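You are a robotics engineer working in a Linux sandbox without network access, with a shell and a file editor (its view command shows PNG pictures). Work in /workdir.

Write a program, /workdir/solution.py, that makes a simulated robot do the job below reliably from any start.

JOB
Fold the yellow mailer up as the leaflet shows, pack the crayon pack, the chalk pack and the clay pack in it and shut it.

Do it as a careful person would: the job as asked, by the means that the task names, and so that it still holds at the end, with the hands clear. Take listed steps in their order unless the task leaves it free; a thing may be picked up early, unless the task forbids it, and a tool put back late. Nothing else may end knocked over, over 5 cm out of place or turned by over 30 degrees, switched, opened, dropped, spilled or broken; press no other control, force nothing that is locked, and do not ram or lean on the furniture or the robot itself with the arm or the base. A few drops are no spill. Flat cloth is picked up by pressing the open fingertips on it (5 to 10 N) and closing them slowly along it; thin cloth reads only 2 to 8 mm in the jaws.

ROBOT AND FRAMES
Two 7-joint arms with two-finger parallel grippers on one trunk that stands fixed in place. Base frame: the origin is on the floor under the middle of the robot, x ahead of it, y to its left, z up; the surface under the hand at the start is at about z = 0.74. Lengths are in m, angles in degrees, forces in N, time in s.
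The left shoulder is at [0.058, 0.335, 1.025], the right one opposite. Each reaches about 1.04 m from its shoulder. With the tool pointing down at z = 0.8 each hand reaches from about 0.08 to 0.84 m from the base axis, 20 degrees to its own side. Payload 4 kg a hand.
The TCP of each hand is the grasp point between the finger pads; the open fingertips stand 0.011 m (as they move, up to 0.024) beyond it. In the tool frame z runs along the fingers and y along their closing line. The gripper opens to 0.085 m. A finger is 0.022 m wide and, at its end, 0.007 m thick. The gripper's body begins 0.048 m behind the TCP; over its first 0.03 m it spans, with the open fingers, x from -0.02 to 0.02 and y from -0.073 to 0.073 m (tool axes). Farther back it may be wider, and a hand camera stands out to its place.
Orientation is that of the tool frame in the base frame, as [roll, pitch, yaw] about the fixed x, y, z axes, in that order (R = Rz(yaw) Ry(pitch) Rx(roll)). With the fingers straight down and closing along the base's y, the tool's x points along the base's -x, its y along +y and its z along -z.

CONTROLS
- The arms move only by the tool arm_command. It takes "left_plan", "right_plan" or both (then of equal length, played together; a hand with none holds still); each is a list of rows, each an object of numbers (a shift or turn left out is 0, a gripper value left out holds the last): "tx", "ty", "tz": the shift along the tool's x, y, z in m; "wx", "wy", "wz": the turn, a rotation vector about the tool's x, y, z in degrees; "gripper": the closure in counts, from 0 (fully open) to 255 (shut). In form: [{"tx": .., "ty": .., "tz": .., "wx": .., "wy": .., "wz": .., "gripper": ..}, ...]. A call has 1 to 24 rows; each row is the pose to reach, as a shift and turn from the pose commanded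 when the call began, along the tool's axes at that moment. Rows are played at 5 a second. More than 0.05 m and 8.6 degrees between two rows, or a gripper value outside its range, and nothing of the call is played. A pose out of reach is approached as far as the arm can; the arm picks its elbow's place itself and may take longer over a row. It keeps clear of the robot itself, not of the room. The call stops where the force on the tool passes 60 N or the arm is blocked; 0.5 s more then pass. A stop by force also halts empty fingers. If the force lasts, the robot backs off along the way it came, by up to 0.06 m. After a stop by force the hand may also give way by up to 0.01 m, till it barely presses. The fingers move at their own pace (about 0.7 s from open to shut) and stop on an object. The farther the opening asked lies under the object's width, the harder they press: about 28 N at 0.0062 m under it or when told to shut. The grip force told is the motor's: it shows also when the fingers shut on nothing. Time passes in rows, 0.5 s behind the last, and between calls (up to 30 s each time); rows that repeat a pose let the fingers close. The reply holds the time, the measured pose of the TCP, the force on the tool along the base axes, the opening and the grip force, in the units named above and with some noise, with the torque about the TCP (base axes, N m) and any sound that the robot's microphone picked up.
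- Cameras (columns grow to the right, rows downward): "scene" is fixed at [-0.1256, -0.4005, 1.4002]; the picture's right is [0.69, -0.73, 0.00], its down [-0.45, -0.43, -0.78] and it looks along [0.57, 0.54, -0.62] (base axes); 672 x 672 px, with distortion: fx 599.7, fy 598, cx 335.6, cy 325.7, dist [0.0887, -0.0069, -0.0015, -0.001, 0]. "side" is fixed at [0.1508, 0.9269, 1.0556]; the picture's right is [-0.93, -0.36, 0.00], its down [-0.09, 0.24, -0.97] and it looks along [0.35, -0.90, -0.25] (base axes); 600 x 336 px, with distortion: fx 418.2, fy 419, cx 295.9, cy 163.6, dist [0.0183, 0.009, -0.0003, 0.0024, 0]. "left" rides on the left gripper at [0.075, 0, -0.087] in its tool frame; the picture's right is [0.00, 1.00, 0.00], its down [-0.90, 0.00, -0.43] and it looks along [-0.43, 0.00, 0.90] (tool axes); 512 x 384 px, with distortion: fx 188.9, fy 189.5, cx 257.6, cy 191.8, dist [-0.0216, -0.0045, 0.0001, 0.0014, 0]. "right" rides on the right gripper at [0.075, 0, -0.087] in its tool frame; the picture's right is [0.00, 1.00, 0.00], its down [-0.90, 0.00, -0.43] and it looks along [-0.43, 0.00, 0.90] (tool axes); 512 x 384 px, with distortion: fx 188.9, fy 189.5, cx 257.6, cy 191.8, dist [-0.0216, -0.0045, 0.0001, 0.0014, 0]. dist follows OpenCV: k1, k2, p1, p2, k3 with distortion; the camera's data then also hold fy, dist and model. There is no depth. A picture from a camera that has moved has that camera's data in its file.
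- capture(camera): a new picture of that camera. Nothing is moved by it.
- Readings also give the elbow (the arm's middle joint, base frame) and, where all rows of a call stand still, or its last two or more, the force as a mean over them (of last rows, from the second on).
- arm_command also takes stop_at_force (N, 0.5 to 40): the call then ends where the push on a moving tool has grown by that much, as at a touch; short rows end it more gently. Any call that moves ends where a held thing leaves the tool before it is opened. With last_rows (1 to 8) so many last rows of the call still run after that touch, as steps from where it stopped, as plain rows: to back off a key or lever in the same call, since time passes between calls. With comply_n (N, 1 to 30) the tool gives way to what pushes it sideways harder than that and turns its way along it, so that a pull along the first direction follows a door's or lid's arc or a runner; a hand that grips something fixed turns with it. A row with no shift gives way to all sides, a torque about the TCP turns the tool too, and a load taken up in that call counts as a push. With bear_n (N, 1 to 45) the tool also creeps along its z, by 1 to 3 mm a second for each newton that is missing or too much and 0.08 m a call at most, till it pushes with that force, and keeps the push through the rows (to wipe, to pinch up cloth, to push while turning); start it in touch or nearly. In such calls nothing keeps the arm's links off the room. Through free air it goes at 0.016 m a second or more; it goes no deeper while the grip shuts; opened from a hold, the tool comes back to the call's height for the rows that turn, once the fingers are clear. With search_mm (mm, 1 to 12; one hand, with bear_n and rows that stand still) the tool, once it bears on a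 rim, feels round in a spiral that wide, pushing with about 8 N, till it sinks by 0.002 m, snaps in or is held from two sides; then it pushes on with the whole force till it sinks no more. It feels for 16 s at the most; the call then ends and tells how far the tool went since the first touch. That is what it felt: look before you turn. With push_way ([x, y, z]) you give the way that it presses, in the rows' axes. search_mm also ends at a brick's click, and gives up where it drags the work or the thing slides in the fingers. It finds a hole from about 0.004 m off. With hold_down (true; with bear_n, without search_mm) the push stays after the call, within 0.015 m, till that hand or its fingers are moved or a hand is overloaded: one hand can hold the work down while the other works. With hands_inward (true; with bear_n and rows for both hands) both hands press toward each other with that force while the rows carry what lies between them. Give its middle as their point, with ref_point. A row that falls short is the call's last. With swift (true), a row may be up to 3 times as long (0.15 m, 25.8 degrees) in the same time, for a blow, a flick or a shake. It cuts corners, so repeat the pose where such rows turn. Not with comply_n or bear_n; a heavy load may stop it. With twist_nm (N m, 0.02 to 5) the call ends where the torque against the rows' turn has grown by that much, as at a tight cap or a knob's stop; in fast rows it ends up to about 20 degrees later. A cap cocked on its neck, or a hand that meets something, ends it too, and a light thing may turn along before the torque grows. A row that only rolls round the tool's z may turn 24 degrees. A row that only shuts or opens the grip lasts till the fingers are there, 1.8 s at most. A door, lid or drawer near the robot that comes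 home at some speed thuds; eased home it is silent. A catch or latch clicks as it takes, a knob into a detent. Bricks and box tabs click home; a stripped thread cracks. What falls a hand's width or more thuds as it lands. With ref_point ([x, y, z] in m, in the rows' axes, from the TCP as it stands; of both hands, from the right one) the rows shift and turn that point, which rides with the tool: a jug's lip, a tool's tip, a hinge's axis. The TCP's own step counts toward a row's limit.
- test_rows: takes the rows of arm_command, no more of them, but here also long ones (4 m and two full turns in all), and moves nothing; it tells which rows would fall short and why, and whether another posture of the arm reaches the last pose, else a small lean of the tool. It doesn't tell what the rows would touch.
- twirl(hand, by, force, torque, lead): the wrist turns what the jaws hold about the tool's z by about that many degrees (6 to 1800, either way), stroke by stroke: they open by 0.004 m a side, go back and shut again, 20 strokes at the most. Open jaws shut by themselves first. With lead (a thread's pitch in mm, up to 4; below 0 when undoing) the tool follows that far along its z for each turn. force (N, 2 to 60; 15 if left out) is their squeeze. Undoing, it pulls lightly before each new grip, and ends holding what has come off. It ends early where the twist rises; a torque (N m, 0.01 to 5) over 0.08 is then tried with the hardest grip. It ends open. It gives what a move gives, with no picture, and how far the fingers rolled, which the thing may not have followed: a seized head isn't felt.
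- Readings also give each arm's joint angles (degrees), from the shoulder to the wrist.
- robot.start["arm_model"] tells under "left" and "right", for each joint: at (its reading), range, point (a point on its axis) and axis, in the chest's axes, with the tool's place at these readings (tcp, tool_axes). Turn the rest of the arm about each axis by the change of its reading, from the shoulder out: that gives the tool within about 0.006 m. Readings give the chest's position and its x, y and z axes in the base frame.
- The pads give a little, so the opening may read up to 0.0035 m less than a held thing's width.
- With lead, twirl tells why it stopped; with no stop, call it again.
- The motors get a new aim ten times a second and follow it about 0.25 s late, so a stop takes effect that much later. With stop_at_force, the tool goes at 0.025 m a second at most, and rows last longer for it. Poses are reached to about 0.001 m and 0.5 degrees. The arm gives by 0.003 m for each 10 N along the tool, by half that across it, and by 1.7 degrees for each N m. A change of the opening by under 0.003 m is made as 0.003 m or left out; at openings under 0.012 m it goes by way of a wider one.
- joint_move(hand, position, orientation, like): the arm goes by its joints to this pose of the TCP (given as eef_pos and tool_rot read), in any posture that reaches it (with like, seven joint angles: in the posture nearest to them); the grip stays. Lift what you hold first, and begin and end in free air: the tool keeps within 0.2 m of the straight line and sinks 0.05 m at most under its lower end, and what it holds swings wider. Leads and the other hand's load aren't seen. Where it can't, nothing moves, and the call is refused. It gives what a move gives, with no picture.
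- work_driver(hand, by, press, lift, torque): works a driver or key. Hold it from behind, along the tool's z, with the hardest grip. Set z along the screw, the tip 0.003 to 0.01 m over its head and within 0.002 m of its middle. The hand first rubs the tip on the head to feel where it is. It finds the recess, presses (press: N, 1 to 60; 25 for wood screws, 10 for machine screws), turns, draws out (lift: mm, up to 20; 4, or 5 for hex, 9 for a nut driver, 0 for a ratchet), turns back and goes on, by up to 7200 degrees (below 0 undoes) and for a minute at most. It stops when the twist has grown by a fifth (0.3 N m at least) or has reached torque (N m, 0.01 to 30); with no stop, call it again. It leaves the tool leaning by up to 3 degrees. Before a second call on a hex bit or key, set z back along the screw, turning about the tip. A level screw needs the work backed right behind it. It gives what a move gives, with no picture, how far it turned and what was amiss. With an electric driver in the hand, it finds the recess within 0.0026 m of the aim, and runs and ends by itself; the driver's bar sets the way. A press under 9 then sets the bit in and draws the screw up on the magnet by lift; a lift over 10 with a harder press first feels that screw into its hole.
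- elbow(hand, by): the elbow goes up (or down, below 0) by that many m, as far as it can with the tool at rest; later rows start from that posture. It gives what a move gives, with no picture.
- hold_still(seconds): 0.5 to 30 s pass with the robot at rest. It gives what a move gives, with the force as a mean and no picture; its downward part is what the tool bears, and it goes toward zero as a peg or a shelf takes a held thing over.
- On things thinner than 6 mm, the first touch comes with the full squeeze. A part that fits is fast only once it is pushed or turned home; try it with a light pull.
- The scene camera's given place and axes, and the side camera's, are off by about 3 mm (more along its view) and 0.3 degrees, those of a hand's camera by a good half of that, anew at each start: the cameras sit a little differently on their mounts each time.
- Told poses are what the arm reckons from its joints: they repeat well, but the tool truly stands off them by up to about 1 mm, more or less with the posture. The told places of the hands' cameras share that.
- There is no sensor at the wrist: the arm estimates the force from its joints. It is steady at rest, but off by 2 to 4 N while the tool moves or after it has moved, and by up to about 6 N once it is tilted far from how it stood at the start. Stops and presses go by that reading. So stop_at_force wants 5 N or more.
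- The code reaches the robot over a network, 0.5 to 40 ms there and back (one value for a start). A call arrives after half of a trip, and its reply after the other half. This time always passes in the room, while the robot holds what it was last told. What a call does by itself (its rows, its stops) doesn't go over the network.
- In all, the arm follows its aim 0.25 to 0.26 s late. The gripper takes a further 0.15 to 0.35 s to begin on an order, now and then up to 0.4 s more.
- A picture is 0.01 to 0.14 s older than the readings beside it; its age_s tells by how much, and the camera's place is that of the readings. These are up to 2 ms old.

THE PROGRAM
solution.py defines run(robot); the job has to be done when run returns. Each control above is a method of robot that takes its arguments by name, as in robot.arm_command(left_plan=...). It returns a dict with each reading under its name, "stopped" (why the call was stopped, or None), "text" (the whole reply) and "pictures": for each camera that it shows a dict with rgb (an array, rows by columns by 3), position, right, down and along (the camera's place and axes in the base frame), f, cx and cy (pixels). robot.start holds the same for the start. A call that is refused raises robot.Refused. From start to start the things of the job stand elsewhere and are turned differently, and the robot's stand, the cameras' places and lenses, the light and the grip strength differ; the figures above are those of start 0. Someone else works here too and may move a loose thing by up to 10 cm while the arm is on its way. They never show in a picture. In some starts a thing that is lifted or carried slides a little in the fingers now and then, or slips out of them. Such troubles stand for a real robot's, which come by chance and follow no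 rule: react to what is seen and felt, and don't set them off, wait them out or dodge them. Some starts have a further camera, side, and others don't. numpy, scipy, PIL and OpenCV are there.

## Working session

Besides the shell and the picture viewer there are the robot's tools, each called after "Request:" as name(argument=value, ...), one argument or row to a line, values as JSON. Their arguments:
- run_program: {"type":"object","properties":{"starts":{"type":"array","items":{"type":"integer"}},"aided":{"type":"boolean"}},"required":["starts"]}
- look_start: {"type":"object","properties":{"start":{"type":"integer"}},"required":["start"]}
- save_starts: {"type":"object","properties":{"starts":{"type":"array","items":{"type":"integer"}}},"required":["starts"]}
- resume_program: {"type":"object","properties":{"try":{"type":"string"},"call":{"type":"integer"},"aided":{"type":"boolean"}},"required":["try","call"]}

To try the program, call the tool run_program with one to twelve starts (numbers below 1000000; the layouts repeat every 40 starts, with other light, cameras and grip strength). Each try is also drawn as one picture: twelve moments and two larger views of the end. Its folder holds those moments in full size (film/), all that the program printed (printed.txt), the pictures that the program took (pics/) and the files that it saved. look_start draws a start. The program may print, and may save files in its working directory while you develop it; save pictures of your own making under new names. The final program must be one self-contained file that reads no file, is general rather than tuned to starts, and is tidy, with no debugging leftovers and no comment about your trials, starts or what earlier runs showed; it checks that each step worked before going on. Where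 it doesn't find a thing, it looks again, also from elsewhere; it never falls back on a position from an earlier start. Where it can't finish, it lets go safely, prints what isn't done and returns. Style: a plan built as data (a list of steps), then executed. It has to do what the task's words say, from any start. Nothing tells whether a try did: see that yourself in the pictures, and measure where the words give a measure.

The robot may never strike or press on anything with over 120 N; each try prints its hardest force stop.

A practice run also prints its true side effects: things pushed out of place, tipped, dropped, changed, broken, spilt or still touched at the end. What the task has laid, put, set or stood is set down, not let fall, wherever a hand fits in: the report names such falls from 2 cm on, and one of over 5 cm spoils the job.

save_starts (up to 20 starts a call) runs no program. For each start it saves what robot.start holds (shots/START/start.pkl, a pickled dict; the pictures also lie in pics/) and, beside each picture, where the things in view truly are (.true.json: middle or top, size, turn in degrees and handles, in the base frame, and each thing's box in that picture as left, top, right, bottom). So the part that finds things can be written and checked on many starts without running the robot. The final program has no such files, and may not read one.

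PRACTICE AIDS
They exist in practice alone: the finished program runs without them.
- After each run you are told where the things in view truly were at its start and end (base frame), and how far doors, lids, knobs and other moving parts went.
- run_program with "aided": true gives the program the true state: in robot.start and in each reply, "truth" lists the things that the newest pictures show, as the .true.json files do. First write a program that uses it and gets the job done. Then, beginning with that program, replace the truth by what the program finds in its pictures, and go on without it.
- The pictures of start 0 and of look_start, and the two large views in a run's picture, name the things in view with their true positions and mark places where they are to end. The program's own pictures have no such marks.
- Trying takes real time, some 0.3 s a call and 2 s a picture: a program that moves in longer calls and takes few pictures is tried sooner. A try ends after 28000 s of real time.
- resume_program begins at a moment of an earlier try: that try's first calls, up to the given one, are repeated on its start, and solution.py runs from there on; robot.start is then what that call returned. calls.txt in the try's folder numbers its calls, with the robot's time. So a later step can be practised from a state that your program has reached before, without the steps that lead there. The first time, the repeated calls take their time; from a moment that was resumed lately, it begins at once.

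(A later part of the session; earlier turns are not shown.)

```bash
cd /workdir; cat dev/s.py; cat v/m.py; cat tools/go.sh
```

```text
def front_wall(b,L):
    Rh=lean(-22,28); U=40; R=lean(20,-8)
    b.go2([L.low([12,2,60],Rh,255)],[L.low([U,-135,70],R,255)])
    hold(b,L,'left',12,2,Rh,40,z0=10,pre=(0,-4))
    def at(th,r,dz=0): return nose(L,arc([U,-49,1.4],-V_,th,r)+dz*Z_,R,V_-0.5*Z_)
    b.go('right',at(17,72,-13))
    b.go('right',*[at(t,r,dz) for t,r,dz in ((17,62,-13),(17,52,-13),(24,52,-14),(31,52,-15),(40,53,-16),(50,53,-16),(60,54,-15),(70,54,-13),(80,55,-11))],step=0.01); brief(b,L,'right','80'); b.angles()
    b.go('right',*[at(t,47) for t in (90,100,110,120,130,140,148,155,160,160)]); brief(b,L,'right',160); b.angles()
    b.go('right',*[at(t,47) for t in range(150,55,-10)],at(60,70,30)); b.angles('released')
    b.go('left',*b.back['left'],L.low([12,2,90],Rh))
    b.go2([L.low([-40,120,120],lean())],[L.low([130,-90,130],lean(20,0)),L.low([160,0,130],lean(35,0))])
def back_wall(b,L):
    Rh=lean(35,0); Rv=lean(); U=55; d=A([0,-1,0])
    b.go('right',L.low([150,20,40],Rh)); hold(b,L,'right',148,20,Rh,35); b.cap('left'); b.angles(); L=where(b)
    def at(th,r,dz=0,dv=0,R=Rv): t=np.radians(th); return corner(L,[U,49+r*np.cos(t)+dv,r*np.sin(t)+dz],R,d)
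    b.go('left',at(4.5,216,100),at(4.5,216,10)); b.go('left',at(4.5,214,-15),at(4.5,202,-15),*[at(t,201,-15) for t in (8,12,16,20)],step=0.008); brief(b,L,'left','20'); b.angles()
    b.go('left',*[at(t,201,-15) for t in np.arange(24,57,4)]); brief(b,L,'left','56'); b.angles(); snap(b)
    b.go('left',*[at(t,201,-15) for t in np.arange(50,25,-6)],at(22,215,-15),at(22,228,-15)); b.angles('released')
    b.go('left',at(21,215,-68,8.5),at(21,201,-68,8.5),step=0.015);
    b.go('left',*[at(t,201,-68+(t-21)*0.08,8.5) for t in np.linspace(21,85,15)[1:]]); brief(b,L,'left',85); b.angles(); snap(b)
    b.go('left',*[at(t,138) for t in range(85,128,7)]); b.angles()
    Rb=lean(0,18); b.go('left',at(126,110),at(126,80,R=Rb),at(126,52,R=Rb),step=0.015); brief(b,L,'left','in'); b.angles(); snap(b)
    for t in (138,147,153):
        b.go('left',*[at(t,52,R=Rb)]*2,step=0.005); brief(b,L,'left',t); b.angles()
    snap(b)
    b.go('left',*[at(t,52,R=Rb) for t in range(145,119,-8)],at(110,70,R=Rb),*[at(t,105,R=Rb) for t in range(100,59,-8)],step=0.02); b.angles('released'); snap(b)
    b.go2([L.low([0,150,250],Rv),L.low([-160,-40,250],Rv)],b.back['right']+[L.low([170,0,120],Rv)])

TIP=A([(x,y,z) for x in (-11,11) for y,z in ((-7,0),(7,0),(-12,-6),(12,-6))],float)
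def reach(R,d): return (TIP@R.T@d).max()
def ear(b,L,h,s,f,wall):
    """s: +1 right, f: +1 back"""
    w=arc([0,0,0],f*V_,wall,1); n=arc([0,0,0],f*V_,wall+90,1); H=A([s*90,f*49,1.4])
    leans=[(0,50,12),(35,48,2),(70,38,-12),(110,30,-16),(170,26,-18)] if f>0 else [(0,28,-15),(90,28,-5),(170,26,0)]
    def at(th,r=36,dz=0,more=0):
        t=np.radians(th); e=s*np.cos(t)*U_+np.sin(t)*n; d=-s*np.sin(t)*U_+np.cos(t)*n
        a,lu,lv=A(leans).T; R=lean(s*np.interp(th,a,lu),np.interp(th,a,lv),np.interp(th,[35,110],[12,0])*(s<0<f))
        p=H+15*w+r*e-d*(reach(R,d)+1.4-more); p[2]=np.interp(th,[0,90,180],[16,19,16])+dz
        return L.tip(p,R,255)
    if f>0: b.go(h,at(-10,80,90,-12),at(-10,70,15,-14),at(-10,38,0,-14),step=0.04)
    else: b.go(h,at(-10,35,90,-12),at(-10,35,0,-12),step=0.04)
    snap(b,'',views=((-90+s*70,20),))
    for a,c in ((-20,60),(60,130),(130,180)):
        b.go(h,*[at(t,more=np.interp(t,[0,120,180],[0,2,4])) for t in np.arange(a+10,c+1,10)]); brief(b,L,h,c); b.angles(); snap(b,c,views=((-90+s*40,45),))
    b.go(h,*[at(t) for t in range(165,69,-15)],at(70,40,10,-4),at(70,70,90,-4)); b.angles('released')
def ears(b,L):
    T=lambda k: b.T['yellow mailer '+k]['now']
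    for s,h,o in ((1,'right','left'),(-1,'left','right')):
        Rh=lean(-s*6,-10); u=-s*28; L=where(b)
        b.go2(*[[L.low([u,-20,130],Rh,255)],[L.low([s*170,-70,130],lean(s*25,0),255)]][::s])
        hold(b,L,o,u,0,Rh,42,z0=60)
        ear(b,where(b),h,s,-1,T('front wall')); ear(b,where(b),h,s,1,T('back wall'))
        b.go(o,*b.back[o],L.low([u,-20,130],Rh))
def park(b,L): b.go2([L.low([-160,-40,250],lean(),255)],[L.low([160,-40,250],lean(),255)])
def drag(b,L,x,y,yaw,spots,force=14,R=lean()):
    yaw0=np.degrees(np.arctan2(L.B[1,0],L.B[0,0])); o=A([x,y,0.74]); o=L.o+1.15*(o-L.o); yaw=yaw0+1.2*(yaw-yaw0)
    def both(M,z): return [[M.low([*p,z],R,255)] for p in spots]
    b.go2(*both(L,120)); b.go2(*both(L,10)); b.go2(*both(L,2.8-force*.31),step=0.006); brief(b,L,'left','drag'); brief(b,L,'right','drag')
    n=int(max(np.linalg.norm(o-L.o)/0.012,abs(yaw-yaw0)/4))+2; P=[[],[]]
    for k in range(1,n+1):
        M=Loc(L.o+(o-L.o)*k/n,rot(Z_,yaw0+(yaw-yaw0)*k/n))
        for q,w in zip(P,both(M,2.8-force*.31)): q+=w
    b.go2(*P); brief(b,M,'left','dragged'); brief(b,M,'right','dragged'); b.angles()
    b.go2(*both(M,10),step=0.008); b.go2(*both(M,120))
def see(b):
    for c in CAMS: b.cap(c)
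    b.angles('see'); return where(b)
def lifts(b):
    for s,h,o in ((1,'right','left'),(-1,'left','right')):
        L=see(b); edge_lift(b,L,h,o,[s*156,0,0],s*U_,60.7,(s*132,0),lean(-s*30,0),16,48)
    L=see(b); edge_lift(b,L,'left','right',[-12,202.5,0],V_,54,(10,180),lean(38,0),21,46)
    L=see(b); b.go2([L.low([-100,100,120],lean())],[L.low([120,-40,120],lean())]); edge_lift(b,L,'right','left',[30,-49,0],-V_,58.5,(12,2),lean(-24,28),22,42)
def grip(w): return float(np.clip(255*(1-w/85.2),0,255))
def floor_hold(b,L,s,force=36):
    """the hand that is not on side s holds the floor"""
    o='left' if s>0 else 'right'; Rh=lean(-s*6,-10); u=-s*30
    b.go2(*[[L.low([u,-35,130],Rh,255)],[L.low([s*190,-50,150],lean(s*20,0),255)]][::s])
    hold(b,L,o,u,-14,Rh,force,z0=60)
    return lambda: b.go(o,*b.back[o],L.low([u,-35,130],Rh))
def walls_up(b,L,s,h):
    R=lean(s*20,0)
    b.go(h,L.tip([s*100,-120,110],R),L.tip([s*68,-115,38],R)); b.go(h,L.tip([s*68,-57,38],R),step=0.015); b.angles('front in')
    b.go(h,L.tip([s*68,-78,38],R),step=0.004); b.go(h,L.tip([s*68,-90,100],R),L.tip([s*190,-50,170],R)); b.angles('front')
    b.go(h,L.tip([s*215,60,170],R),L.tip([s*205,165,150],R),L.tip([s*115,165,115],R)); snap(b,'',views=((-20,20),))
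    b.go(h,L.tip([s*115,55,115],R),step=0.02); b.angles('back in'); snap(b,'',views=((-20,20),))
    b.go(h,L.tip([s*115,100,115],R),step=0.008); b.go(h,L.tip([s*215,100,140],R),L.tip([s*215,0,150],R)); b.angles('back')
def side(b,L,s,h):
    def pose(u,z,lam,w,back=0):
        """the inner finger's pad edge at (u,z)"""
        t=np.radians(lam); return L.tip([s*(u+w/2*np.cos(t)),0,z-w/2*np.sin(t)],lean(s*lam,0),grip(w))
    def P(th,al,r):
        t,a=np.radians([th,al]); return A([93.4+66*np.cos(t)+r*np.cos(a),1.4+66*np.sin(t)+r*np.sin(a)])
    lam=32; V=dict(views=((-90,8),),span=330)
    way=[pose(240,60,lam,0),pose(236,6,lam,0)]; b.go(h,*way)
    way=[pose(*(P(th,th+ps,57.5)+[9,-17]),lam,0) for th,ps in ((0,24),(2,32),(6,36),(12,38),(19,40),(26,40),(33,40),(40,40))]
    b.go(h,*way,step=0.012); brief(b,L,h,40); b.angles(); snap(b,40,**V)
    way=[pose(*(P(th,th+40,r)+[9,0]),lam,w) for th,r,w in ((50,38,0),(60,34,10),(70,30,20),(80,28,30),(92,26,30))]
    b.go(h,*way,step=0.012); brief(b,L,h,90); b.angles(); snap(b,90,**V)
    way=[pose(u,z,l,30) for u,z,l in ((72,82,32),(68,74,32),(68,66,30))]
    b.go(h,*way,step=0.008); brief(b,L,h,180); b.angles(); snap(b,180,**V)
    way=[pose(95-30*np.cos(np.radians(l)),z,l,30) for z,l in ((58,26),(50,20),(42,13),(34,6),(26,0))]
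    b.go(h,*way,step=0.008); brief(b,L,h,'down'); b.angles(); snap(b,'down',**V)
    b.go(h,*[pose(75,26,0,20)]*3); b.angles(); r=b.go(h,*[pose(90,26,0,0)]*6); brief(b,L,h,'shut'); b.angles(); snap(b,'shut',**V); print(b.last[h+'_opening'],[l for l in r['text'].split('\n') if not l.startswith(('left_','right_','chest'))])
    b.go(h,*[pose(77,26,0,26)]*4); b.angles('open'); b.go(h,pose(77,100,0,26),pose(170,150,15,0)); b.angles('off')
def sides(b):
    for s,h in ((1,'right'),(-1,'left')):
        L=see(b); off=floor_hold(b,L,s)
        if s>0: walls_up(b,L,s,h)
        side(b,where(b),s,h); off()
CAMS=('scene',)
def run(robot):
    b=Bot(robot); L=see(b); drag(b,L,L.o[0],0.22,-95,((-60,170),(125,0))); lifts(b)
    front_wall(b,see(b)); back_wall(b,see(b))
    drag(b,see(b),0.43,0.22,-95,((-135,0),(135,0)),R=lean(0,-8)); L=see(b); park(b,L); ears(b,L); see(b)
#!/bin/bash
# usage: tools/go.sh START [lines]  : surrogate run of dev/lib.py+dev/s.py+v/m.py
cd /workdir; cat dev/lib.py dev/s.py v/m.py > v/t.py
python3 tools/sim.py $1 v/t.py 2>&1 | sed -e "s/'//g" -e 's/left /l./g;s/right /r./g;s/ wall//g;s/ flap//g;s/lid wing/wing/g;s/, 0.74[0-9]*\]/]/' | grep -v "${SKIP:- tip }" | cut -c1-200 | head -${2:-40}
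```

```bash
cd /workdir; cat tools/sim.py; cat dev/blank.py; cat dev/shape.py; cat tools/common.py
```

```text
"""own surrogate of the job: python3 tools/sim.py START [file] ; robot.snap(tag) draws into v/s.png"""
import sys,os; sys.path.insert(0,'/workdir/tools')
from common import *
for f in ('lib','kin','shape','blank'): exec(open(f'/workdir/dev/{f}.py').read())
import mujoco as mj
from scipy.spatial import ConvexHull
PAN=panels(); TY={'front wall':.35,'back wall':.37,'lid':.32,'tuck flap':.30,'ear':.11,'wing':.17,'outer wall':.2,'wall top':.19,'inner wall':.19}
WR=0.095
def fmt(a): return ' '.join('%.6g'%x for x in np.ravel(a))
def quat(R): q=Rot.from_matrix(R).as_quat(); return [q[3],*q[:3]]
def links(half):
    reach=-33+np.sqrt(57.5**2-(half-5.7)**2); out=[]
    for s in (1,-1):
        for a,b in ((A([half+25,reach-50]),A([58+half*0.22,-66-half*0.45])),(A([half+7.5,reach-44]),A([13,-77]))):
            d=b-a; out.append((A([0,s*(a[0]+b[0])/2,(a[1]+b[1])/2]),rot([1,0,0],np.degrees(np.arctan2(-s*d[0],d[1])))))
    return reach,out
def build(box,packs,mu):
    ms=[]; 
    def body(n):
        par,p,w,o=PAN[n]; v=A([(x,y,z) for x,y in o for z in (-1.4,1.4)])/1000; ms.append(f'<mesh name="{n}" vertex="{fmt(v)}"/>')
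        s=f'<body name="{n}"'+(f' pos="{box[0]} {box[1]} 0.7414" quat="{fmt(quat(rot([0,0,1],box[2])))}"><freejoint name="box"/>' if par is None else f'><joint name="{n}" pos="{p[0]/1000} {p[1]/1000} 0" axis="{w[1]} {-w[0]} 0" range="-34 178" armature="2e-5" damping="0.002" frictionloss="0.001" solreffriction="0.004 1" solimpfriction="0.99 0.99 0.001" solreflimit="0.004 1"/>')
        s+=f'<geom name="{n}" type="mesh" mesh="{n}" density="170" rgba="0.9 0.75 0.15 1"/>'
        return s+''.join(body(k) for k in PAN if PAN[k][0]==n)+'</body>'
    B=body('floor'); H=''; act=''
    for s in (1,-1): ms.append(f'<mesh name="wedge{s}" vertex="{fmt(A([(x,s*y,z) for x in (-10.5,10.5) for y,z in ((6,-4),(13,-6),(31,-49),(19,-56),(6,-37))])/1000)}"/>')
    for i,h in enumerate(('left','right')):
        bit=2<<i; C=f'contype="{bit}" conaffinity="{7-bit}" rgba="{0.35+0.2*(1-i)} 0.35 {0.35+0.2*i} 1" mass="0.001" friction="{mu} 0.005 0.0001"'
        def g(n,c,hs,t='box',R=np.eye(3)): return f'<geom name="{h[0]}:{n}" type="{t}" pos="{fmt(A(c)/1000)}" size="{fmt(A(hs)/1000)}" quat="{fmt(quat(R))}" {C}/>'
        H+=f'<body name="{h}" gravcomp="1"><inertial pos="0 0 0" mass="2" diaginertia="0.02 0.02 0.02"/>'
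        for k,a in enumerate(np.eye(3)): H+=f'<joint name="{h}t{k}" type="slide" axis="{fmt(a)}"/>'; act+=f'<position joint="{h}t{k}" kp="3200" kv="130"/>'
        for k,a in enumerate(np.eye(3)): H+=f'<joint name="{h}r{k}" axis="{fmt(a)}"/>'; act+=f'<position joint="{h}r{k}" kp="33.7" kv="1.4"/>'
        H+=f'<body name="{h}tcp" pos="0 0 {-WR}" quat="{fmt(quat(DOWN))}" gravcomp="1">'
        H+=g('body',(0,0,-100),(38,24),'cylinder')+g('wrist',(0,0,-190),(42,70),'cylinder')+g('palm',(0,0,-64),(20,30,15))+g('block',(-48,0,-98),(12,16,18))+g('cam',(78,0,-100),(17,14,17))+g('camarm',(50,0,-115),(16,8,8))+g('module',(58,0,-150),(24,46,14))
        for k,(c,R) in enumerate(links(0)[1]): H+=g(f'link{k}',c,(13.5,6,32) if k%2==0 else (19.5,7,31),R=R)
        for s in (1,-1):
            H+=g(f'knuckle{s}',(0,s*45,-80),(12,17,9))
            H+=f'<body name="{h}f{s}" gravcomp="1"><inertial pos="0 0 0" mass="0.1" diaginertia="1e-4 1e-4 1e-4"/><joint name="{h}y{s}" type="slide" axis="0 {s} 0" range="0 0.0426" damping="150" solreflimit="0.004 1"/><joint name="{h}z{s}" type="slide" axis="0 0 1"/>'+g(f'pad{s}',(0,s*3.5,-18.5),(11,3.5,18.5))+f'<geom name="{h[0]}:wedge{s}" type="mesh" mesh="wedge{s}" {C}/></body>'
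            act+=f'<position joint="{h}y{s}" kp="20000" forcerange="-30 30"/><position joint="{h}z{s}" kp="50000" kv="100"/>'
        H+='</body></body>'
    P=''.join(f'<body name="{n}" pos="{c[0]} {c[1]} 0.7535" quat="{fmt(quat(rot([0,0,1],y)))}"><freejoint/><geom name="{n}" type="box" size="0.039 0.021 0.0085" mass="0.04" rgba="{col} 1"/></body><geom type="box" pos="{c[0]} {c[1]} 0.7425" size="0.05 0.05 0.0025" rgba=".9 .9 .9 1"/>' for (n,c,y),col in zip(packs,('0.8 0.1 0.1','0.1 0.2 0.8','0.1 0.6 0.2')))
    eq=''.join(f'<joint joint1="{h}y1" joint2="{h}y-1" solref="0.004 1"/>' for h in ('left','right'))
    eq+=''.join(f'<connect name="{h}lock" body1="{h} inner wall" body2="floor" anchor="{s*0.2167} 0 0" active="false" solref="0.004 1"/>' for h,s in (('left',-1),('right',1)))
    ex=''.join(f'<exclude body1="{h} outer wall" body2="{h} inner wall"/><exclude body1="floor" body2="{h} inner wall"/>' for h in ('left','right'))+'<exclude body1="front wall" body2="right outer wall"/><exclude body1="front wall" body2="left outer wall"/>'
    return f'<mujoco><option timestep="0.001" integrator="implicitfast" cone="elliptic" impratio="30" noslip_iterations="2"><flag midphase="disable"/></option><default><geom friction="0.4 0.005 0.0001" solref="0.003 1" solimp="0.99 0.999 0.0005"/></default><asset>{"".join(ms)}</asset><worldbody><geom name="table" type="plane" pos="0 0 0.74" size="2 2 1"/>{B}{H}{P}</worldbody><equality>{eq}</equality><contact>{ex}</contact><actuator>{act}</actuator></mujoco>'
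class Sim:
    class Refused(Exception): pass
    def __init__(s,n,box=None,fold={},keep=0.515,mu=0.55,stiff=1.,err=(0,0,0),talk=True):
        s.start,T=load(n); s.arm={h:Arm(s.start,h) for h in ('left','right')}; s.q={h:a.q0 for h,a in s.arm.items()}; s.keep=keep; s.err=err; s.talk=talk
        m=T['yellow mailer']; packs=[(k,T[k]['centre'],T[k]['yaw']) for k in ('crayon pack','chalk pack','clay pack')]
        s.m=m=mj.MjModel.from_xml_string(build(box or (*m['centre'][:2],m['yaw']),packs,mu)); s.d=d=mj.MjData(m)
        s.names=[k for k in PAN if k!='floor']; s.j=A([m.joint(k).id for k in s.names]); s.qa=m.jnt_qposadr[s.j]; s.da=m.jnt_dofadr[s.j]
        s.ty=stiff*A([next(v for k,v in TY.items() if n.endswith(k)) for n in s.names]); m.dof_frictionloss[s.da]=0.02*s.ty
        s.set=A([next((v for k,v in fold.items() if n.endswith(k)),0.) for n in s.names],float); d.qpos[s.qa]=np.radians(s.set)
        s.pose={h:a.fk(a.q0)[:2] for h,a in s.arm.items()}; s.half={h:42.6 for h in s.arm}; s.aim=dict(s.half); s.eul={h:np.zeros(3) for h in s.arm}
        s.hq={h:m.joint(h+'t0').qposadr[0] for h in s.arm}; s.lk={h:[m.geom(f'{h[0]}:link{k}').id for k in range(4)] for h in s.arm}
        for i,h in enumerate(s.arm):
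            d.ctrl[10*i:10*i+6]=d.qpos[s.hq[h]:s.hq[h]+6]=s.joints(h,*s.pose[h]); d.qpos[s.hq[h]+6:s.hq[h]+10]=[.0426,.011,.0426,.011]
        s.shown={h:-1 for h in s.arm}; s.n=0; s.pics=[]; s.touch={}; s.lock={}; s.hard=0; s.notes=[]
        for k in range(20): s.tick()
        s.start={**s.start,**s.rep()}
    def joints(s,h,p,R):
        e=Rot.from_matrix(R@DOWN.T).as_euler('XYZ'); e[2]+=2*np.pi*np.round((s.eul[h][2]-e[2])/2/np.pi); s.eul[h]=e
        return np.r_[p-R[:,2]*WR,e]
    def tick(s):
        m,d=s.m,s.d; th=np.degrees(d.qpos[s.qa]); c=1/s.keep-1
        for sg in (1,-1):
            x=sg*(th-s.set)-(13+c*np.abs(s.set)); over=x>0
            if over.any(): s.set[over]+=sg*x[over]*s.keep
        fr=s.ty*np.minimum(0.12,0.02+np.abs(s.set)/400); m.dof_frictionloss[s.da]=fr; m.jnt_stiffness[s.j]=(s.ty-fr)/np.radians(13+c*np.abs(s.set)); m.qpos_spring[s.qa]=np.radians(s.set)
        for i,h in enumerate(s.arm):
            s.half[h]+=np.clip(s.aim[h]-s.half[h],-0.6,0.6); real=float(np.clip(d.qpos[s.hq[h]+6]*1000,0,42.6))
            if abs(real-s.shown[h])>0.05:
                reach,L=links(real); s.shown[h]=real; d.ctrl[10*i+7]=d.ctrl[10*i+9]=reach/1000
                for g,(p,R) in zip(s.lk[h],L): m.geom_pos[g]=p/1000; m.geom_quat[g]=quat(R)
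            d.ctrl[10*i+6]=d.ctrl[10*i+8]=s.half[h]/1000
            if h not in s.lock:
                sg=1 if h=='right' else -1; b=d.body(h+' inner wall'); f=d.body('floor')
                p=f.xmat.reshape(3,3).T@(b.xpos+b.xmat.reshape(3,3)@[sg*.2167,0,0]-f.xpos)
                if abs(p[0]*sg-0.0867)<0.002 and p[2]<0.004:
                    e=m.equality(h+'lock'); e.data[3:6]=[sg*.0867,0,.0016]; d.eq_active[e.id]=1; s.lock[h]=1; s.say('CLICK',h)
        mj.mj_step(m,d,10)
    def say(s,*a):
        s.notes.append(a)
        if s.talk: print('   ##',*a)
    def force(s,h):
        i=0 if h=='left' else 10; return -s.d.actuator_force[i:i+3].copy()
    def contacts(s):
        f=np.zeros(6)
        for k,c in enumerate(s.d.contact):
            a,b=sorted((s.m.geom(c.geom[0]).name,s.m.geom(c.geom[1]).name),key=lambda n:n[1:2]!=':')
            if a[1:2]==':':
                mj.mj_contactForce(s.m,s.d,k,f); key=a.rstrip('-10123')+'>'+b
                if f[0]>0.15: s.touch[key]=max(s.touch.get(key,0),f[0])
    def truth(s):
        d=s.d; out=[]; f=d.body('floor'); R=f.xmat.reshape(3,3)
        def thing(n,b,e=(0,0,0)): R=b.xmat.reshape(3,3); return dict(name=n,centre=(b.xpos+[e[0]/1000,e[1]/1000,0]).round(4).tolist(),yaw=round(float(np.degrees(np.arctan2(R[1,0],R[0,0])))+e[2],1),tilt=round(float(np.degrees(np.arccos(min(1,R[2,2])))),1))
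        out.append(thing('yellow mailer',f,s.err)); Re=rot([0,0,1],s.err[2])@R
        for n,a in zip(s.names,s.qa): out.append(dict(name='yellow mailer '+n,now=round(float(np.degrees(d.qpos[a])),1),pivot=(A(out[0]['centre'])+Re@A([*PAN[n][1],0])/1000).tolist()))
        return out+[thing(n,d.body(n)) for n in ('crayon pack','chalk pack','clay pack')]
    def rep(s,stopped=None):
        r=dict(time=s.d.time,stopped=stopped,text='',pictures=s.start['pictures'],truth=s.truth())
        for h in s.arm:
            b=s.d.body(h+'tcp'); r.update({h+'_eef_pos':b.xpos.copy(),h+'_tool_rot':Rot.from_matrix(b.xmat.reshape(3,3)).as_euler('xyz',degrees=True),h+'_ft_force':s.force(h),h+'_ft_torque':[0,0,0],h+'_opening':2*s.d.qpos[s.hq[h]+6],h+'_joint angles':np.degrees(s.q[h]).round(1)})
        return r
    def arm_command(s,left_plan=None,right_plan=None,stop_at_force=None,**kw):
        s.n+=1; plans={h:p for h,p in (('left',left_plan),('right',right_plan)) if p}; base=dict(s.pose); msg=set(); s.touch={}; stopped=None; f0={h:s.force(h) for h in plans}; arms=1e9
        for i in range(len(next(iter(plans.values())))):
            J={}; n=20
            for h,pl in plans.items():
                r=pl[i]; p0,R0=base[h]; p=p0+R0@A([r.get(k,0) for k in('tx','ty','tz')]); R=R0@Rot.from_rotvec(np.radians([r.get(k,0) for k in('wx','wy','wz')])).as_matrix()
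                step=np.linalg.norm(p-s.pose[h][0]); w=logR(s.pose[h][1].T@R)
                if step>0.0501 or np.degrees(np.linalg.norm(w))>(24 if np.hypot(w[0],w[1])<1e-3 else 8.61): raise s.Refused('row too long')
                if stop_at_force: n=max(n,int(step/0.025*100))
                s.q[h],e=s.arm[h].ik(p,R,s.q[h],push=0.15); s.pose[h]=(p,R)
                if 'gripper' in r: s.aim[h]=42.6*(1-r['gripper']/255)-(2 if r['gripper']>=255 else 0)
                mg=np.degrees(np.minimum(s.q[h]-s.arm[h].lo,s.arm[h].hi-s.q[h]))
                if e>1e-3: msg.add(f'{h} UNREACHABLE j{mg.argmin()+1}')
                elif mg.min()<4: msg.add(f'{h} near limit j{mg.argmin()+1}')
                k=0 if h=='left' else 10; J[h]=(k,s.d.ctrl[k:k+6].copy(),s.joints(h,p,R))
            segs=[np.vstack([np.linspace(P[a],P[b],8) for a,b in ((1,3),(3,5),(5,6))]) for P in (s.arm[h].fk(s.q[h])[2] for h in s.arm)]
            arms=min(arms,np.linalg.norm(segs[0][:,None]-segs[1],axis=2).min()*1000-95)
            for t in range(1,n+1):
                for k,a,b in J.values(): s.d.ctrl[k:k+6]=a+(b-a)*t/n
                s.tick()
                if t%5==0:
                    s.contacts()
                    for h in plans:
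                        F=s.force(h); s.hard=max(s.hard,np.linalg.norm(F))
                        if np.linalg.norm(F)>60 or (stop_at_force and np.linalg.norm(F-f0[h])>stop_at_force): stopped=h+' force'
                if stopped: break
            if stopped:
                for h,(k,a,b) in J.items():
                    s.d.ctrl[k:k+6]=s.d.qpos[s.hq[h]:s.hq[h]+6]; B=s.d.body(h+'tcp'); s.pose[h]=(B.xpos.copy(),B.xmat.reshape(3,3).copy())
                break
        for t in range(30): s.tick()
        s.contacts()
        if arms<10: msg.add('arms %.0f'%arms)
        odd={k:round(float(v),1) for k,v in s.touch.items() if not(':pad>' in k and k[6:8] not in('l:','r:'))}
        if msg or odd: s.say('call',s.n,sorted(msg),odd)
        return s.rep(stopped)
    def capture(s,camera): s.n+=1; return s.rep()
    def hold_still(s,seconds):
        for t in range(int(seconds*100)): s.tick()
        return s.rep()
    def snap(s,tag='',views=((-60,30),),size=330,span=400):
        m,d=s.m,s.d; f=d.body('floor'); yaw=np.degrees(np.arctan2(f.xmat[3],f.xmat[0])); F=[]
        for g in range(1,m.ngeom):
            z=m.geom_size[g]
            if m.geom_type[g]==mj.mjtGeom.mjGEOM_MESH: i=m.geom_dataid[g]; V=m.mesh_vert[m.mesh_vertadr[i]:m.mesh_vertadr[i]+m.mesh_vertnum[i]].astype(float)
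            elif m.geom_type[g]==mj.mjtGeom.mjGEOM_BOX: V=A([(a,b,c) for a in(-1,1) for b in(-1,1) for c in(-1,1)])*z
            else: V=A([(z[0]*np.cos(t),z[0]*np.sin(t),c*z[1]) for t in np.arange(12)*np.pi/6 for c in(-1,1)])
            V=V@d.geom_xmat[g].reshape(3,3).T+d.geom_xpos[g]; Hh=ConvexHull(V); F+=[(V[t],e[:3],m.geom_rgba[g,:3],g) for t,e in zip(Hh.simplices,Hh.equations)]
        for az,el in views:
            a,e=np.radians([az+yaw,el]); w=A([np.cos(a)*np.cos(e),np.sin(a)*np.cos(e),np.sin(e)]); r=A([-np.sin(a),np.cos(a),0]); M=A([r,-np.cross(w,r),w])*size/span*1000
            im=np.full((size,size,3),235,np.uint8); Z=np.full((size,size),-1e9); I=np.zeros((size,size),int); c=f.xpos+[0,0,0.06]
            for V,n,col,g in F:
                if n@w<0.02: continue
                P=(V-c)@M.T+[size/2,size/2,0]; lo=np.clip(np.floor(P[:,:2].min(0)).astype(int),0,size); hi=np.clip(np.ceil(P[:,:2].max(0)).astype(int)+1,0,size)
                if (hi<=lo).any(): continue
                k=np.zeros((hi-lo)[::-1],np.uint8); cv2.fillConvexPoly(k,((P[:,:2]-lo)*16).astype(np.int32),1,shift=4); nn=M@n; Y,X=np.mgrid[lo[1]:hi[1],lo[0]:hi[0]]
                z=np.clip(P[0,2]-(nn[0]*(X-P[0,0])+nn[1]*(Y-P[0,1]))/nn[2],P[:,2].min(),P[:,2].max()); sl=np.s_[lo[1]:hi[1],lo[0]:hi[0]]; k=(k>0)&(z>Z[sl])
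                Z[sl][k]=z[k]; I[sl][k]=g; im[sl][k]=np.clip(col*255*(0.7+0.3*n@unit(w+[0,0,1]+0.6*r)),0,255)
            E=(I!=np.roll(I,1,0))|(I!=np.roll(I,1,1)); im[E]=im[E]//2; cv2.putText(im,str(tag),(3,13),0,0.45,(200,0,0)); s.pics.append(im)
    def save(s,cols=5):
        if s.pics:
            P=s.pics+[s.pics[0]*0]*(-len(s.pics)%cols); Image.fromarray(np.vstack([np.hstack(P[i:i+cols]) for i in range(0,len(P),cols)])).save('/workdir/v/s.png')
if __name__=='__main__':
    ns={}; exec(open(sys.argv[2] if len(sys.argv)>2 else '/workdir/solution.py').read(),ns); t=time.time()
    f=Sim(int(sys.argv[1]),**ns.get('SIM',{}))
    try: ns['run'](f)
    finally: f.save(); print('sim',f.n,'calls',round(f.d.time),'s; real',round(time.time()-t),'hardest',round(f.hard))
def panels():
    """name: (parent, a point of the crease, the way the panel points when flat, outline), mm in the flat blank"""
    def both(half): return half+[(-u,v) for u,v in half[::-1]]
    P={'floor':(None,(0,0),(0,1),both([(93.4,-49),(93.4,49)])),
       'front wall':('floor',(0,-49),(0,-1),both([(90,-107.5),(90,-49)])),
       'back wall':('floor',(0,49),(0,1),both([(90,49),(90,108)])),
       'lid':('back wall',(0,108),(0,1),both([(82,108),(82,202.5)])),
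       'tuck flap':('lid',(0,202.5),(0,1),both([(77.5,202.5),(77.5,236),(75,246),(68,253.5),(58,256.5)]))}
    ear=[(90,52),(131,52),(135.5,56),(135.5,90),(110,105.5),(90,106)]
    for side,s in (('right',1),('left',-1)):
        for name,parent,u,outline in (
            ('front ear','front wall',90,[(a,-b) for a,b in ear]),('back ear','back wall',90,ear),
            ('lid wing','lid',82,[(82,111),(95,114),(107,122),(117,132),(133,151),(133,179),(82,197)]),
            ('outer wall','floor',93.4,[(93.4,-50.5),(152.5,-50.5),(152.5,50.5),(93.4,50.5)]),
            ('wall top',side+' outer wall',152.5,[(152.5,-46.5),(159.2,-46.5),(159.2,46.5),(152.5,46.5)]),
            ('inner wall',side+' wall top',159.2,[(159.2,-46.5),(216.7,-43.3),(216.7,43.3),(159.2,46.5)])):
            P[side+' '+name]=(parent,(s*u,0),(s,0),[(s*a,b) for a,b in outline])
    return P
def hand_boxes(half):
    """boxes (centre, half size, turn about x in deg) of a hand in its tool frame, mm; half: half the opening"""
    reach=-33+np.sqrt(57.5**2-(half-5.7)**2)
    B=[((0,0,-100),(38,38,24),0),((0,0,-190),(42,42,70),0),((0,0,-64),(20,30,15),0),((-48,0,-98),(12,16,18),0),((78,0,-100),(17,14,17),0),((50,0,-115),(16,8,8),0),((58,0,-150),(24,46,14),0)]
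    for s in (1,-1):
        B.append(((0,s*(half+3.5),reach-18.5),(11,3.5,18.5),0))
        B.append(((0,s*(half+9),reach-22),(8,4,17),0))
        a=A([half+25,reach-50]); b=A([58+half*0.22,-66-half*0.45]); d=b-a
        B.append(((0,s*(a[0]+b[0])/2,(a[1]+b[1])/2),(13.5,6,np.linalg.norm(d)/2+6),np.degrees(np.arctan2(-s*d[0],d[1]))))
        a=A([half+7.5,reach-44]); b=A([13,-77]); d=b-a
        B.append(((0,s*(a[0]+b[0])/2,(a[1]+b[1])/2),(19.5,7,np.linalg.norm(d)/2+5),np.degrees(np.arctan2(-s*d[0],d[1]))))
        B.append(((0,s*45,-80),(12,17,9),0))
    return [(A(c,float),A(h,float),rot([1,0,0],t)) for c,h,t in B]
def box_points(boxes,gap=9):
    out=[]
    for c,h,R in boxes:
        g=np.stack(np.meshgrid(*[np.linspace(-1,1,max(2,int(2*x/gap)+1)) for x in h]),-1).reshape(-1,3)
        g=g[np.abs(g).max(1)>0.999]*h
        if h[0]==h[1] and h[0]>30:
            r=np.linalg.norm(g[:,:2],axis=1); g[:,:2]*=np.minimum(1,h[0]/np.maximum(r,1e-9))[:,None]
        out.append(g@R.T+c)
    return np.vstack(out)
def box_dist(P,boxes):
    best=np.full(len(P),1e9)
    for c,h,R in boxes:
        l=(P-c)@R
        q=np.abs(l)-h if not (h[0]==h[1] and h[0]>30) else np.stack([np.linalg.norm(l[:,:2],axis=1)-h[0],np.abs(l[:,2])-h[2]],1)
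        best=np.minimum(best,np.linalg.norm(np.maximum(q,0),axis=1)+np.minimum(q.max(1),0))
    return best
import pickle, json, numpy as np, cv2
from PIL import Image
def load(s):
    d=pickle.load(open(f'/workdir/shots/{s}/start.pkl','rb'))
    T={}
    for c in ['scene','left','right','side']:
        try:
            for t in json.load(open(f'/workdir/shots/{s}/pics/000_{c}.true.json'))['things']: T[t['name']]=t
        except Exception as e: pass
    return d,T
def project(cam,P):
    P=np.asarray(P,float)
    d=P-np.asarray(cam['position'])
    z=d@np.asarray(cam['along']); x=d@np.asarray(cam['right'])/z; y=d@np.asarray(cam['down'])/z
    k1,k2,p1,p2,k3=cam.get('dist',[0]*5)
    r2=x*x+y*y; k=1+k1*r2+k2*r2*r2+k3*r2**3
    xd=x*k+2*p1*x*y+p2*(r2+2*x*x); yd=y*k+p1*(r2+2*y*y)+2*p2*x*y
    return np.stack([cam['f']*xd+cam['cx'],cam.get('fy',cam['f'])*yd+cam['cy']],-1)
def rectify(cam,c,yaw,z,ur,vr,res):
    u=np.arange(ur[0],ur[1],res); v=np.arange(vr[1],vr[0],-res)
    U,V=np.meshgrid(u,v); a=np.radians(yaw)
    P=np.stack([c[0]+U*np.cos(a)-V*np.sin(a),c[1]+U*np.sin(a)+V*np.cos(a),U*0+z],-1)
    q=project(cam,P).astype(np.float32)
    return cv2.remap(cam['rgb'],q[...,0],q[...,1],cv2.INTER_CUBIC)
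```

View /workdir/start0/pics/000_scene.png

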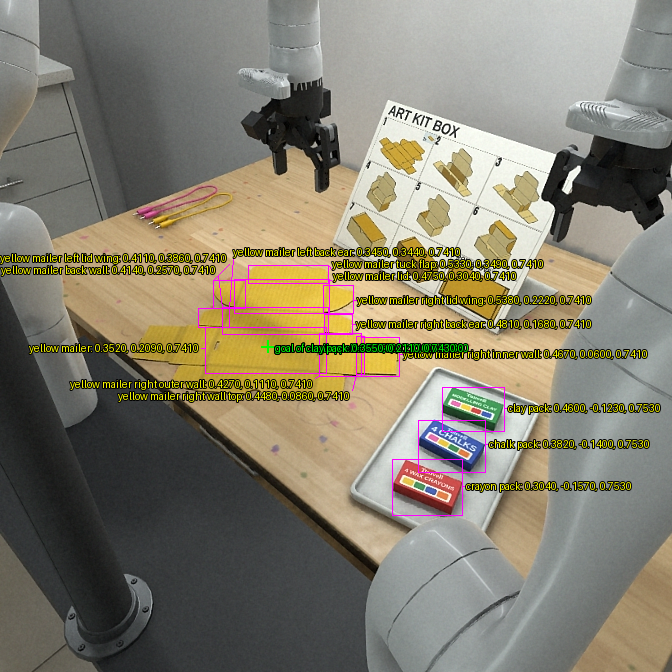

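```bash
cd /workdir; cat dev/lib.py dev/s.py v/m.py > solution.py
```

```text
(no output)
```

Request:
run_program(
  starts=[34],
  aided=true,
)

```text
start 34: the program ran to its end; ended at 219 s after 148 calls; force stops 0; side effects: none; picture: runs/024_start34/film.png
truly, at the start (base frame, m): yellow mailer middle [0.352, 0.158, 0.741], turned -92.0 degrees; crayon pack middle [0.34, -0.212, 0.753], turned -85.0 degrees; yellow mailer inside top [0.356, 0.158, 0.743], turned -92.0 degrees; chalk pack middle [0.42, -0.211, 0.753], turned -94.0 degrees; clay pack middle [0.5, -0.21, 0.753], turned -86.0 degrees; yellow mailer lid middle [0.507, 0.152, 0.741], turned to -0.0 degrees (shut 90.0, open 0.0); yellow mailer tuck flap middle [0.58, 0.149, 0.741], turned to -0.0 degrees (shut 90.0, open 0.0); yellow mailer left lid wing middle [0.511, 0.255, 0.741], turned to 0.0 degrees (shut 90.0, open 0.0); yellow mailer back wall middle [0.43, 0.155, 0.741], turned to -0.0 degrees (shut 90.0, open 0.0); yellow mailer right lid wing middle [0.503, 0.049, 0.741], turned to 0.0 degrees (shut 90.0, open 0.0); yellow mailer left back ear middle [0.433, 0.266, 0.741], turned to 0.0 degrees (shut 90.0, open 0.0); art goods tray middle [0.42, -0.211, 0.747], turned -89.0 degrees; mailer leaflet middle [0.758, 0.158, 0.873], turned -86.0 degrees; yellow mailer right back ear middle [0.425, 0.044, 0.741], turned to 0.0 degrees (shut 90.0, open 0.0); green plug middle [0.527, -0.377, 0.746], turned -90.0 degrees; yellow mailer left outer wall middle [0.356, 0.281, 0.741], turned to -0.0 degrees (shut 90.0, open 0.0)
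truly, at the end (base frame, m): yellow mailer middle [0.427, 0.221, 0.741], turned -97.0 degrees; crayon pack middle [0.34, -0.212, 0.753], turned -85.0 degrees; yellow mailer inside top [0.431, 0.22, 0.743], turned -97.0 degrees; chalk pack middle [0.42, -0.211, 0.753], turned -94.0 degrees; clay pack middle [0.5, -0.21, 0.753], turned -86.0 degrees; yellow mailer left back ear middle [0.483, 0.305, 0.777], turned to 90.5 degrees (shut 90.0, open 0.0); yellow mailer left lid wing middle [0.545, 0.311, 0.83], turned to 0.1 degrees (shut 90.0, open 0.0); yellow mailer left inner wall middle [0.448, 0.407, 0.749], turned to 14.1 degrees (shut 90.0, open 0.0); yellow mailer left wall top middle [0.445, 0.376, 0.742], turned to 0.3 degrees (shut 90.0, open 0.0); yellow mailer left outer wall middle [0.441, 0.343, 0.742], turned to 0.0 degrees (shut 90.0, open 0.0); yellow mailer lid middle [0.534, 0.209, 0.831], turned to 0.2 degrees (shut 90.0, open 0.0); yellow mailer left front ear middle [0.363, 0.34, 0.742], turned to 0.2 degrees (shut 90.0, open 0.0); yellow mailer right back ear middle [0.463, 0.126, 0.777], turned to 89.0 degrees (shut 90.0, open 0.0); yellow mailer back wall middle [0.492, 0.213, 0.766], turned to 56.7 degrees (shut 90.0, open 0.0); yellow mailer right lid wing middle [0.522, 0.106, 0.831], turned to 0.3 degrees (shut 90.0, open 0.0); yellow mailer front wall middle [0.349, 0.23, 0.742], turned to 0.0 degrees (shut 90.0, open 0.0)
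truly, parts that move: yellow mailer lid turns from 90 (shut) to 0 (open) degrees: -0 at the start, -0 to 13.7 on the way, 0.2 at the end; yellow mailer tuck flap turns from 90 (shut) to 0 (open) degrees: -0 at the start, -0 to 44.3 on the way, 19.5 at the end; yellow mailer left lid wing turns from 90 (shut) to 0 (open) degrees: 0 at the start, 0 to 0.1 on the way, 0.1 at the end; yellow mailer back wall turns from 90 (shut) to 0 (open) degrees: -0 at the start, -0 to 145 on the way, 56.7 at the end; yellow mailer right lid wing turns from 90 (shut) to 0 (open) degrees: 0 at the start, 0 to 0.3 on the way, 0.3 at the end; yellow mailer left back ear turns from 90 (shut) to 0 (open) degrees: 0 at the start, -16.8 to 172 on the way, 90.5 at the end; yellow mailer right back ear turns from 90 (shut) to 0 (open) degrees: 0 at the start, -16.8 to 172 on the way, 89 at the end; yellow mailer left outer wall turns from 90 (shut) to 0 (open) degrees: -0 at the start, -0.1 to 0.7 on the way, 0 at the end
  3.9] err [-0.5  0.1  3.9] F [ 2.2 -2.3  8.3]
[152.7] dragged l tip [-133.6   -2.8    4. ] err [ 1.4 -2.7  4. ] F [ 2.  -6.  11.7]
[152.7] dragged r tip [133.9  -2.4   4.1] err [-0.9 -2.2  4.1] F [ 0.3 -4.2  7.3]
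[152.7]  [0.426, 0.221, 0.742] -96.0 0 {'left back ear': -4.8}
[155.5] see [0.427, 0.221, 0.742] -96.0 0 {}
[162.2] hold l tip [-28.1  -0.5   4.2] err [ 2.6  2.4 13.8] F [-3.5  2.3 43. ]
[167.5] 60 r tip [119.5 -64.1  17.2] err [ 0.4 -0.3 -0.8] F [-0.9 -1.5  1. ]
[167.5]  [0.427, 0.221, 0.741] -96.0 0 {'back wall': 73.8}
[169.4] 130 r tip [ 69.7 -63.7  17.3] err [ 1.1  0.2 -0.3] F [-2.  -0.8  0.5]
[169.4]  [0.427, 0.221, 0.741] -96.0 0 {}
[171.0] 180 r tip [ 55.  -63.3  15.7] err [ 0.9  0.7 -0.3] F [-1.1 -1.   0.4]
[171.0]  [0.427, 0.221, 0.741] -96.0 0 {}
[173.8] released [0.427, 0.221, 0.741] -96.0 0 {}
[179.2] 60 r tip [119.4  29.6  17.8] err [ 0.1  0.1 -0.2] F [1.1 0.4 0.4]
[179.2]  [0.427, 0.221, 0.741] -96.0 0 {'back wall': 80.4, 'right back ear': 54.2}
[181.8] 130 r tip [73.3 21.6 16.5] err [ 0.3 -0.2 -1.2] F [-0.3 -0.2  0.8]
[181.8]  [0.427, 0.221, 0.741] -96.0 0 {'back wall': 75.9, 'right back ear': 135.1}
[183.4] 180 r tip [55.1 45.8 15.5] err [ 1.  -0.3 -0.5] F [-0.1 -3.   1.4]
[183.4]  [0.427, 0.221, 0.741] -96.0 0 {'back wall': 45.2, 'right back ear': 172.0}
[186.1] released [0.427, 0.221, 0.741] -96.0 0 {'back wall': 57.7, 'right back ear': 89.1}
[195.5] hold r tip [28.6 -0.3  4.1] err [-2.6  3.4 19.9] F [ 4.4 -1.  29.7]
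[199.2] 60 l tip [-119.   -64.3   18.5] err [ 0.1 -0.4  0.5] F [-1.7 -0.1 -0.3]
[199.2]  [0.427, 0.221, 0.741] -96.0 0 {}
[201.2] 130 l tip [-68.5 -64.3  17.8] err [ 0.2 -0.4  0.2] F [-2.  -0.3  0.4]
[201.2]  [0.427, 0.221, 0.741] -96.0 0 {}
[202.7] 180 l tip [-53.4 -63.8  15.9] err [ 0.6  0.1 -0.2] F [-1.3 -0.9 -0.4]
[202.7]  [0.427, 0.221, 0.741] -96.0 0 {}
[206.2] released [0.427, 0.221, 0.741] -96.0 0 {}
[210.8] 60 l tip [-120.    37.2   17.9] err [ 0.2  0.6 -0.1] F [-2.8  1.7  0.7]
[210.8]  [0.427, 0.221, 0.741] -96.0 0 {'back wall': 80.8, 'left back ear': 48.4}
[212.7] 130 l tip [-71.4  30.1  17.6] err [ 0.2 -0.1 -0. ] F [-2.6 -2.1  1.4]
[212.7]  [0.427, 0.221, 0.741] -96.0 0 {'back wall': 72.3, 'left back ear': 146.2}
[214.2] 180 l tip [-53.9  51.2  15.9] err [ 0.1 -0.4 -0.1] F [-4.1 -3.   0.8]
[214.2]  [0.427, 0.221, 0.741] -97.0 0 {'back wall': 36.5, 'left back ear': 172.0}
[217.0] released [0.427, 0.221, 0.741] -97.0 0 {'back wall': 56.6, 'left back ear': 90.5}
[219.4] see [0.427, 0.221, 0.741] -97.0 0 {}
```

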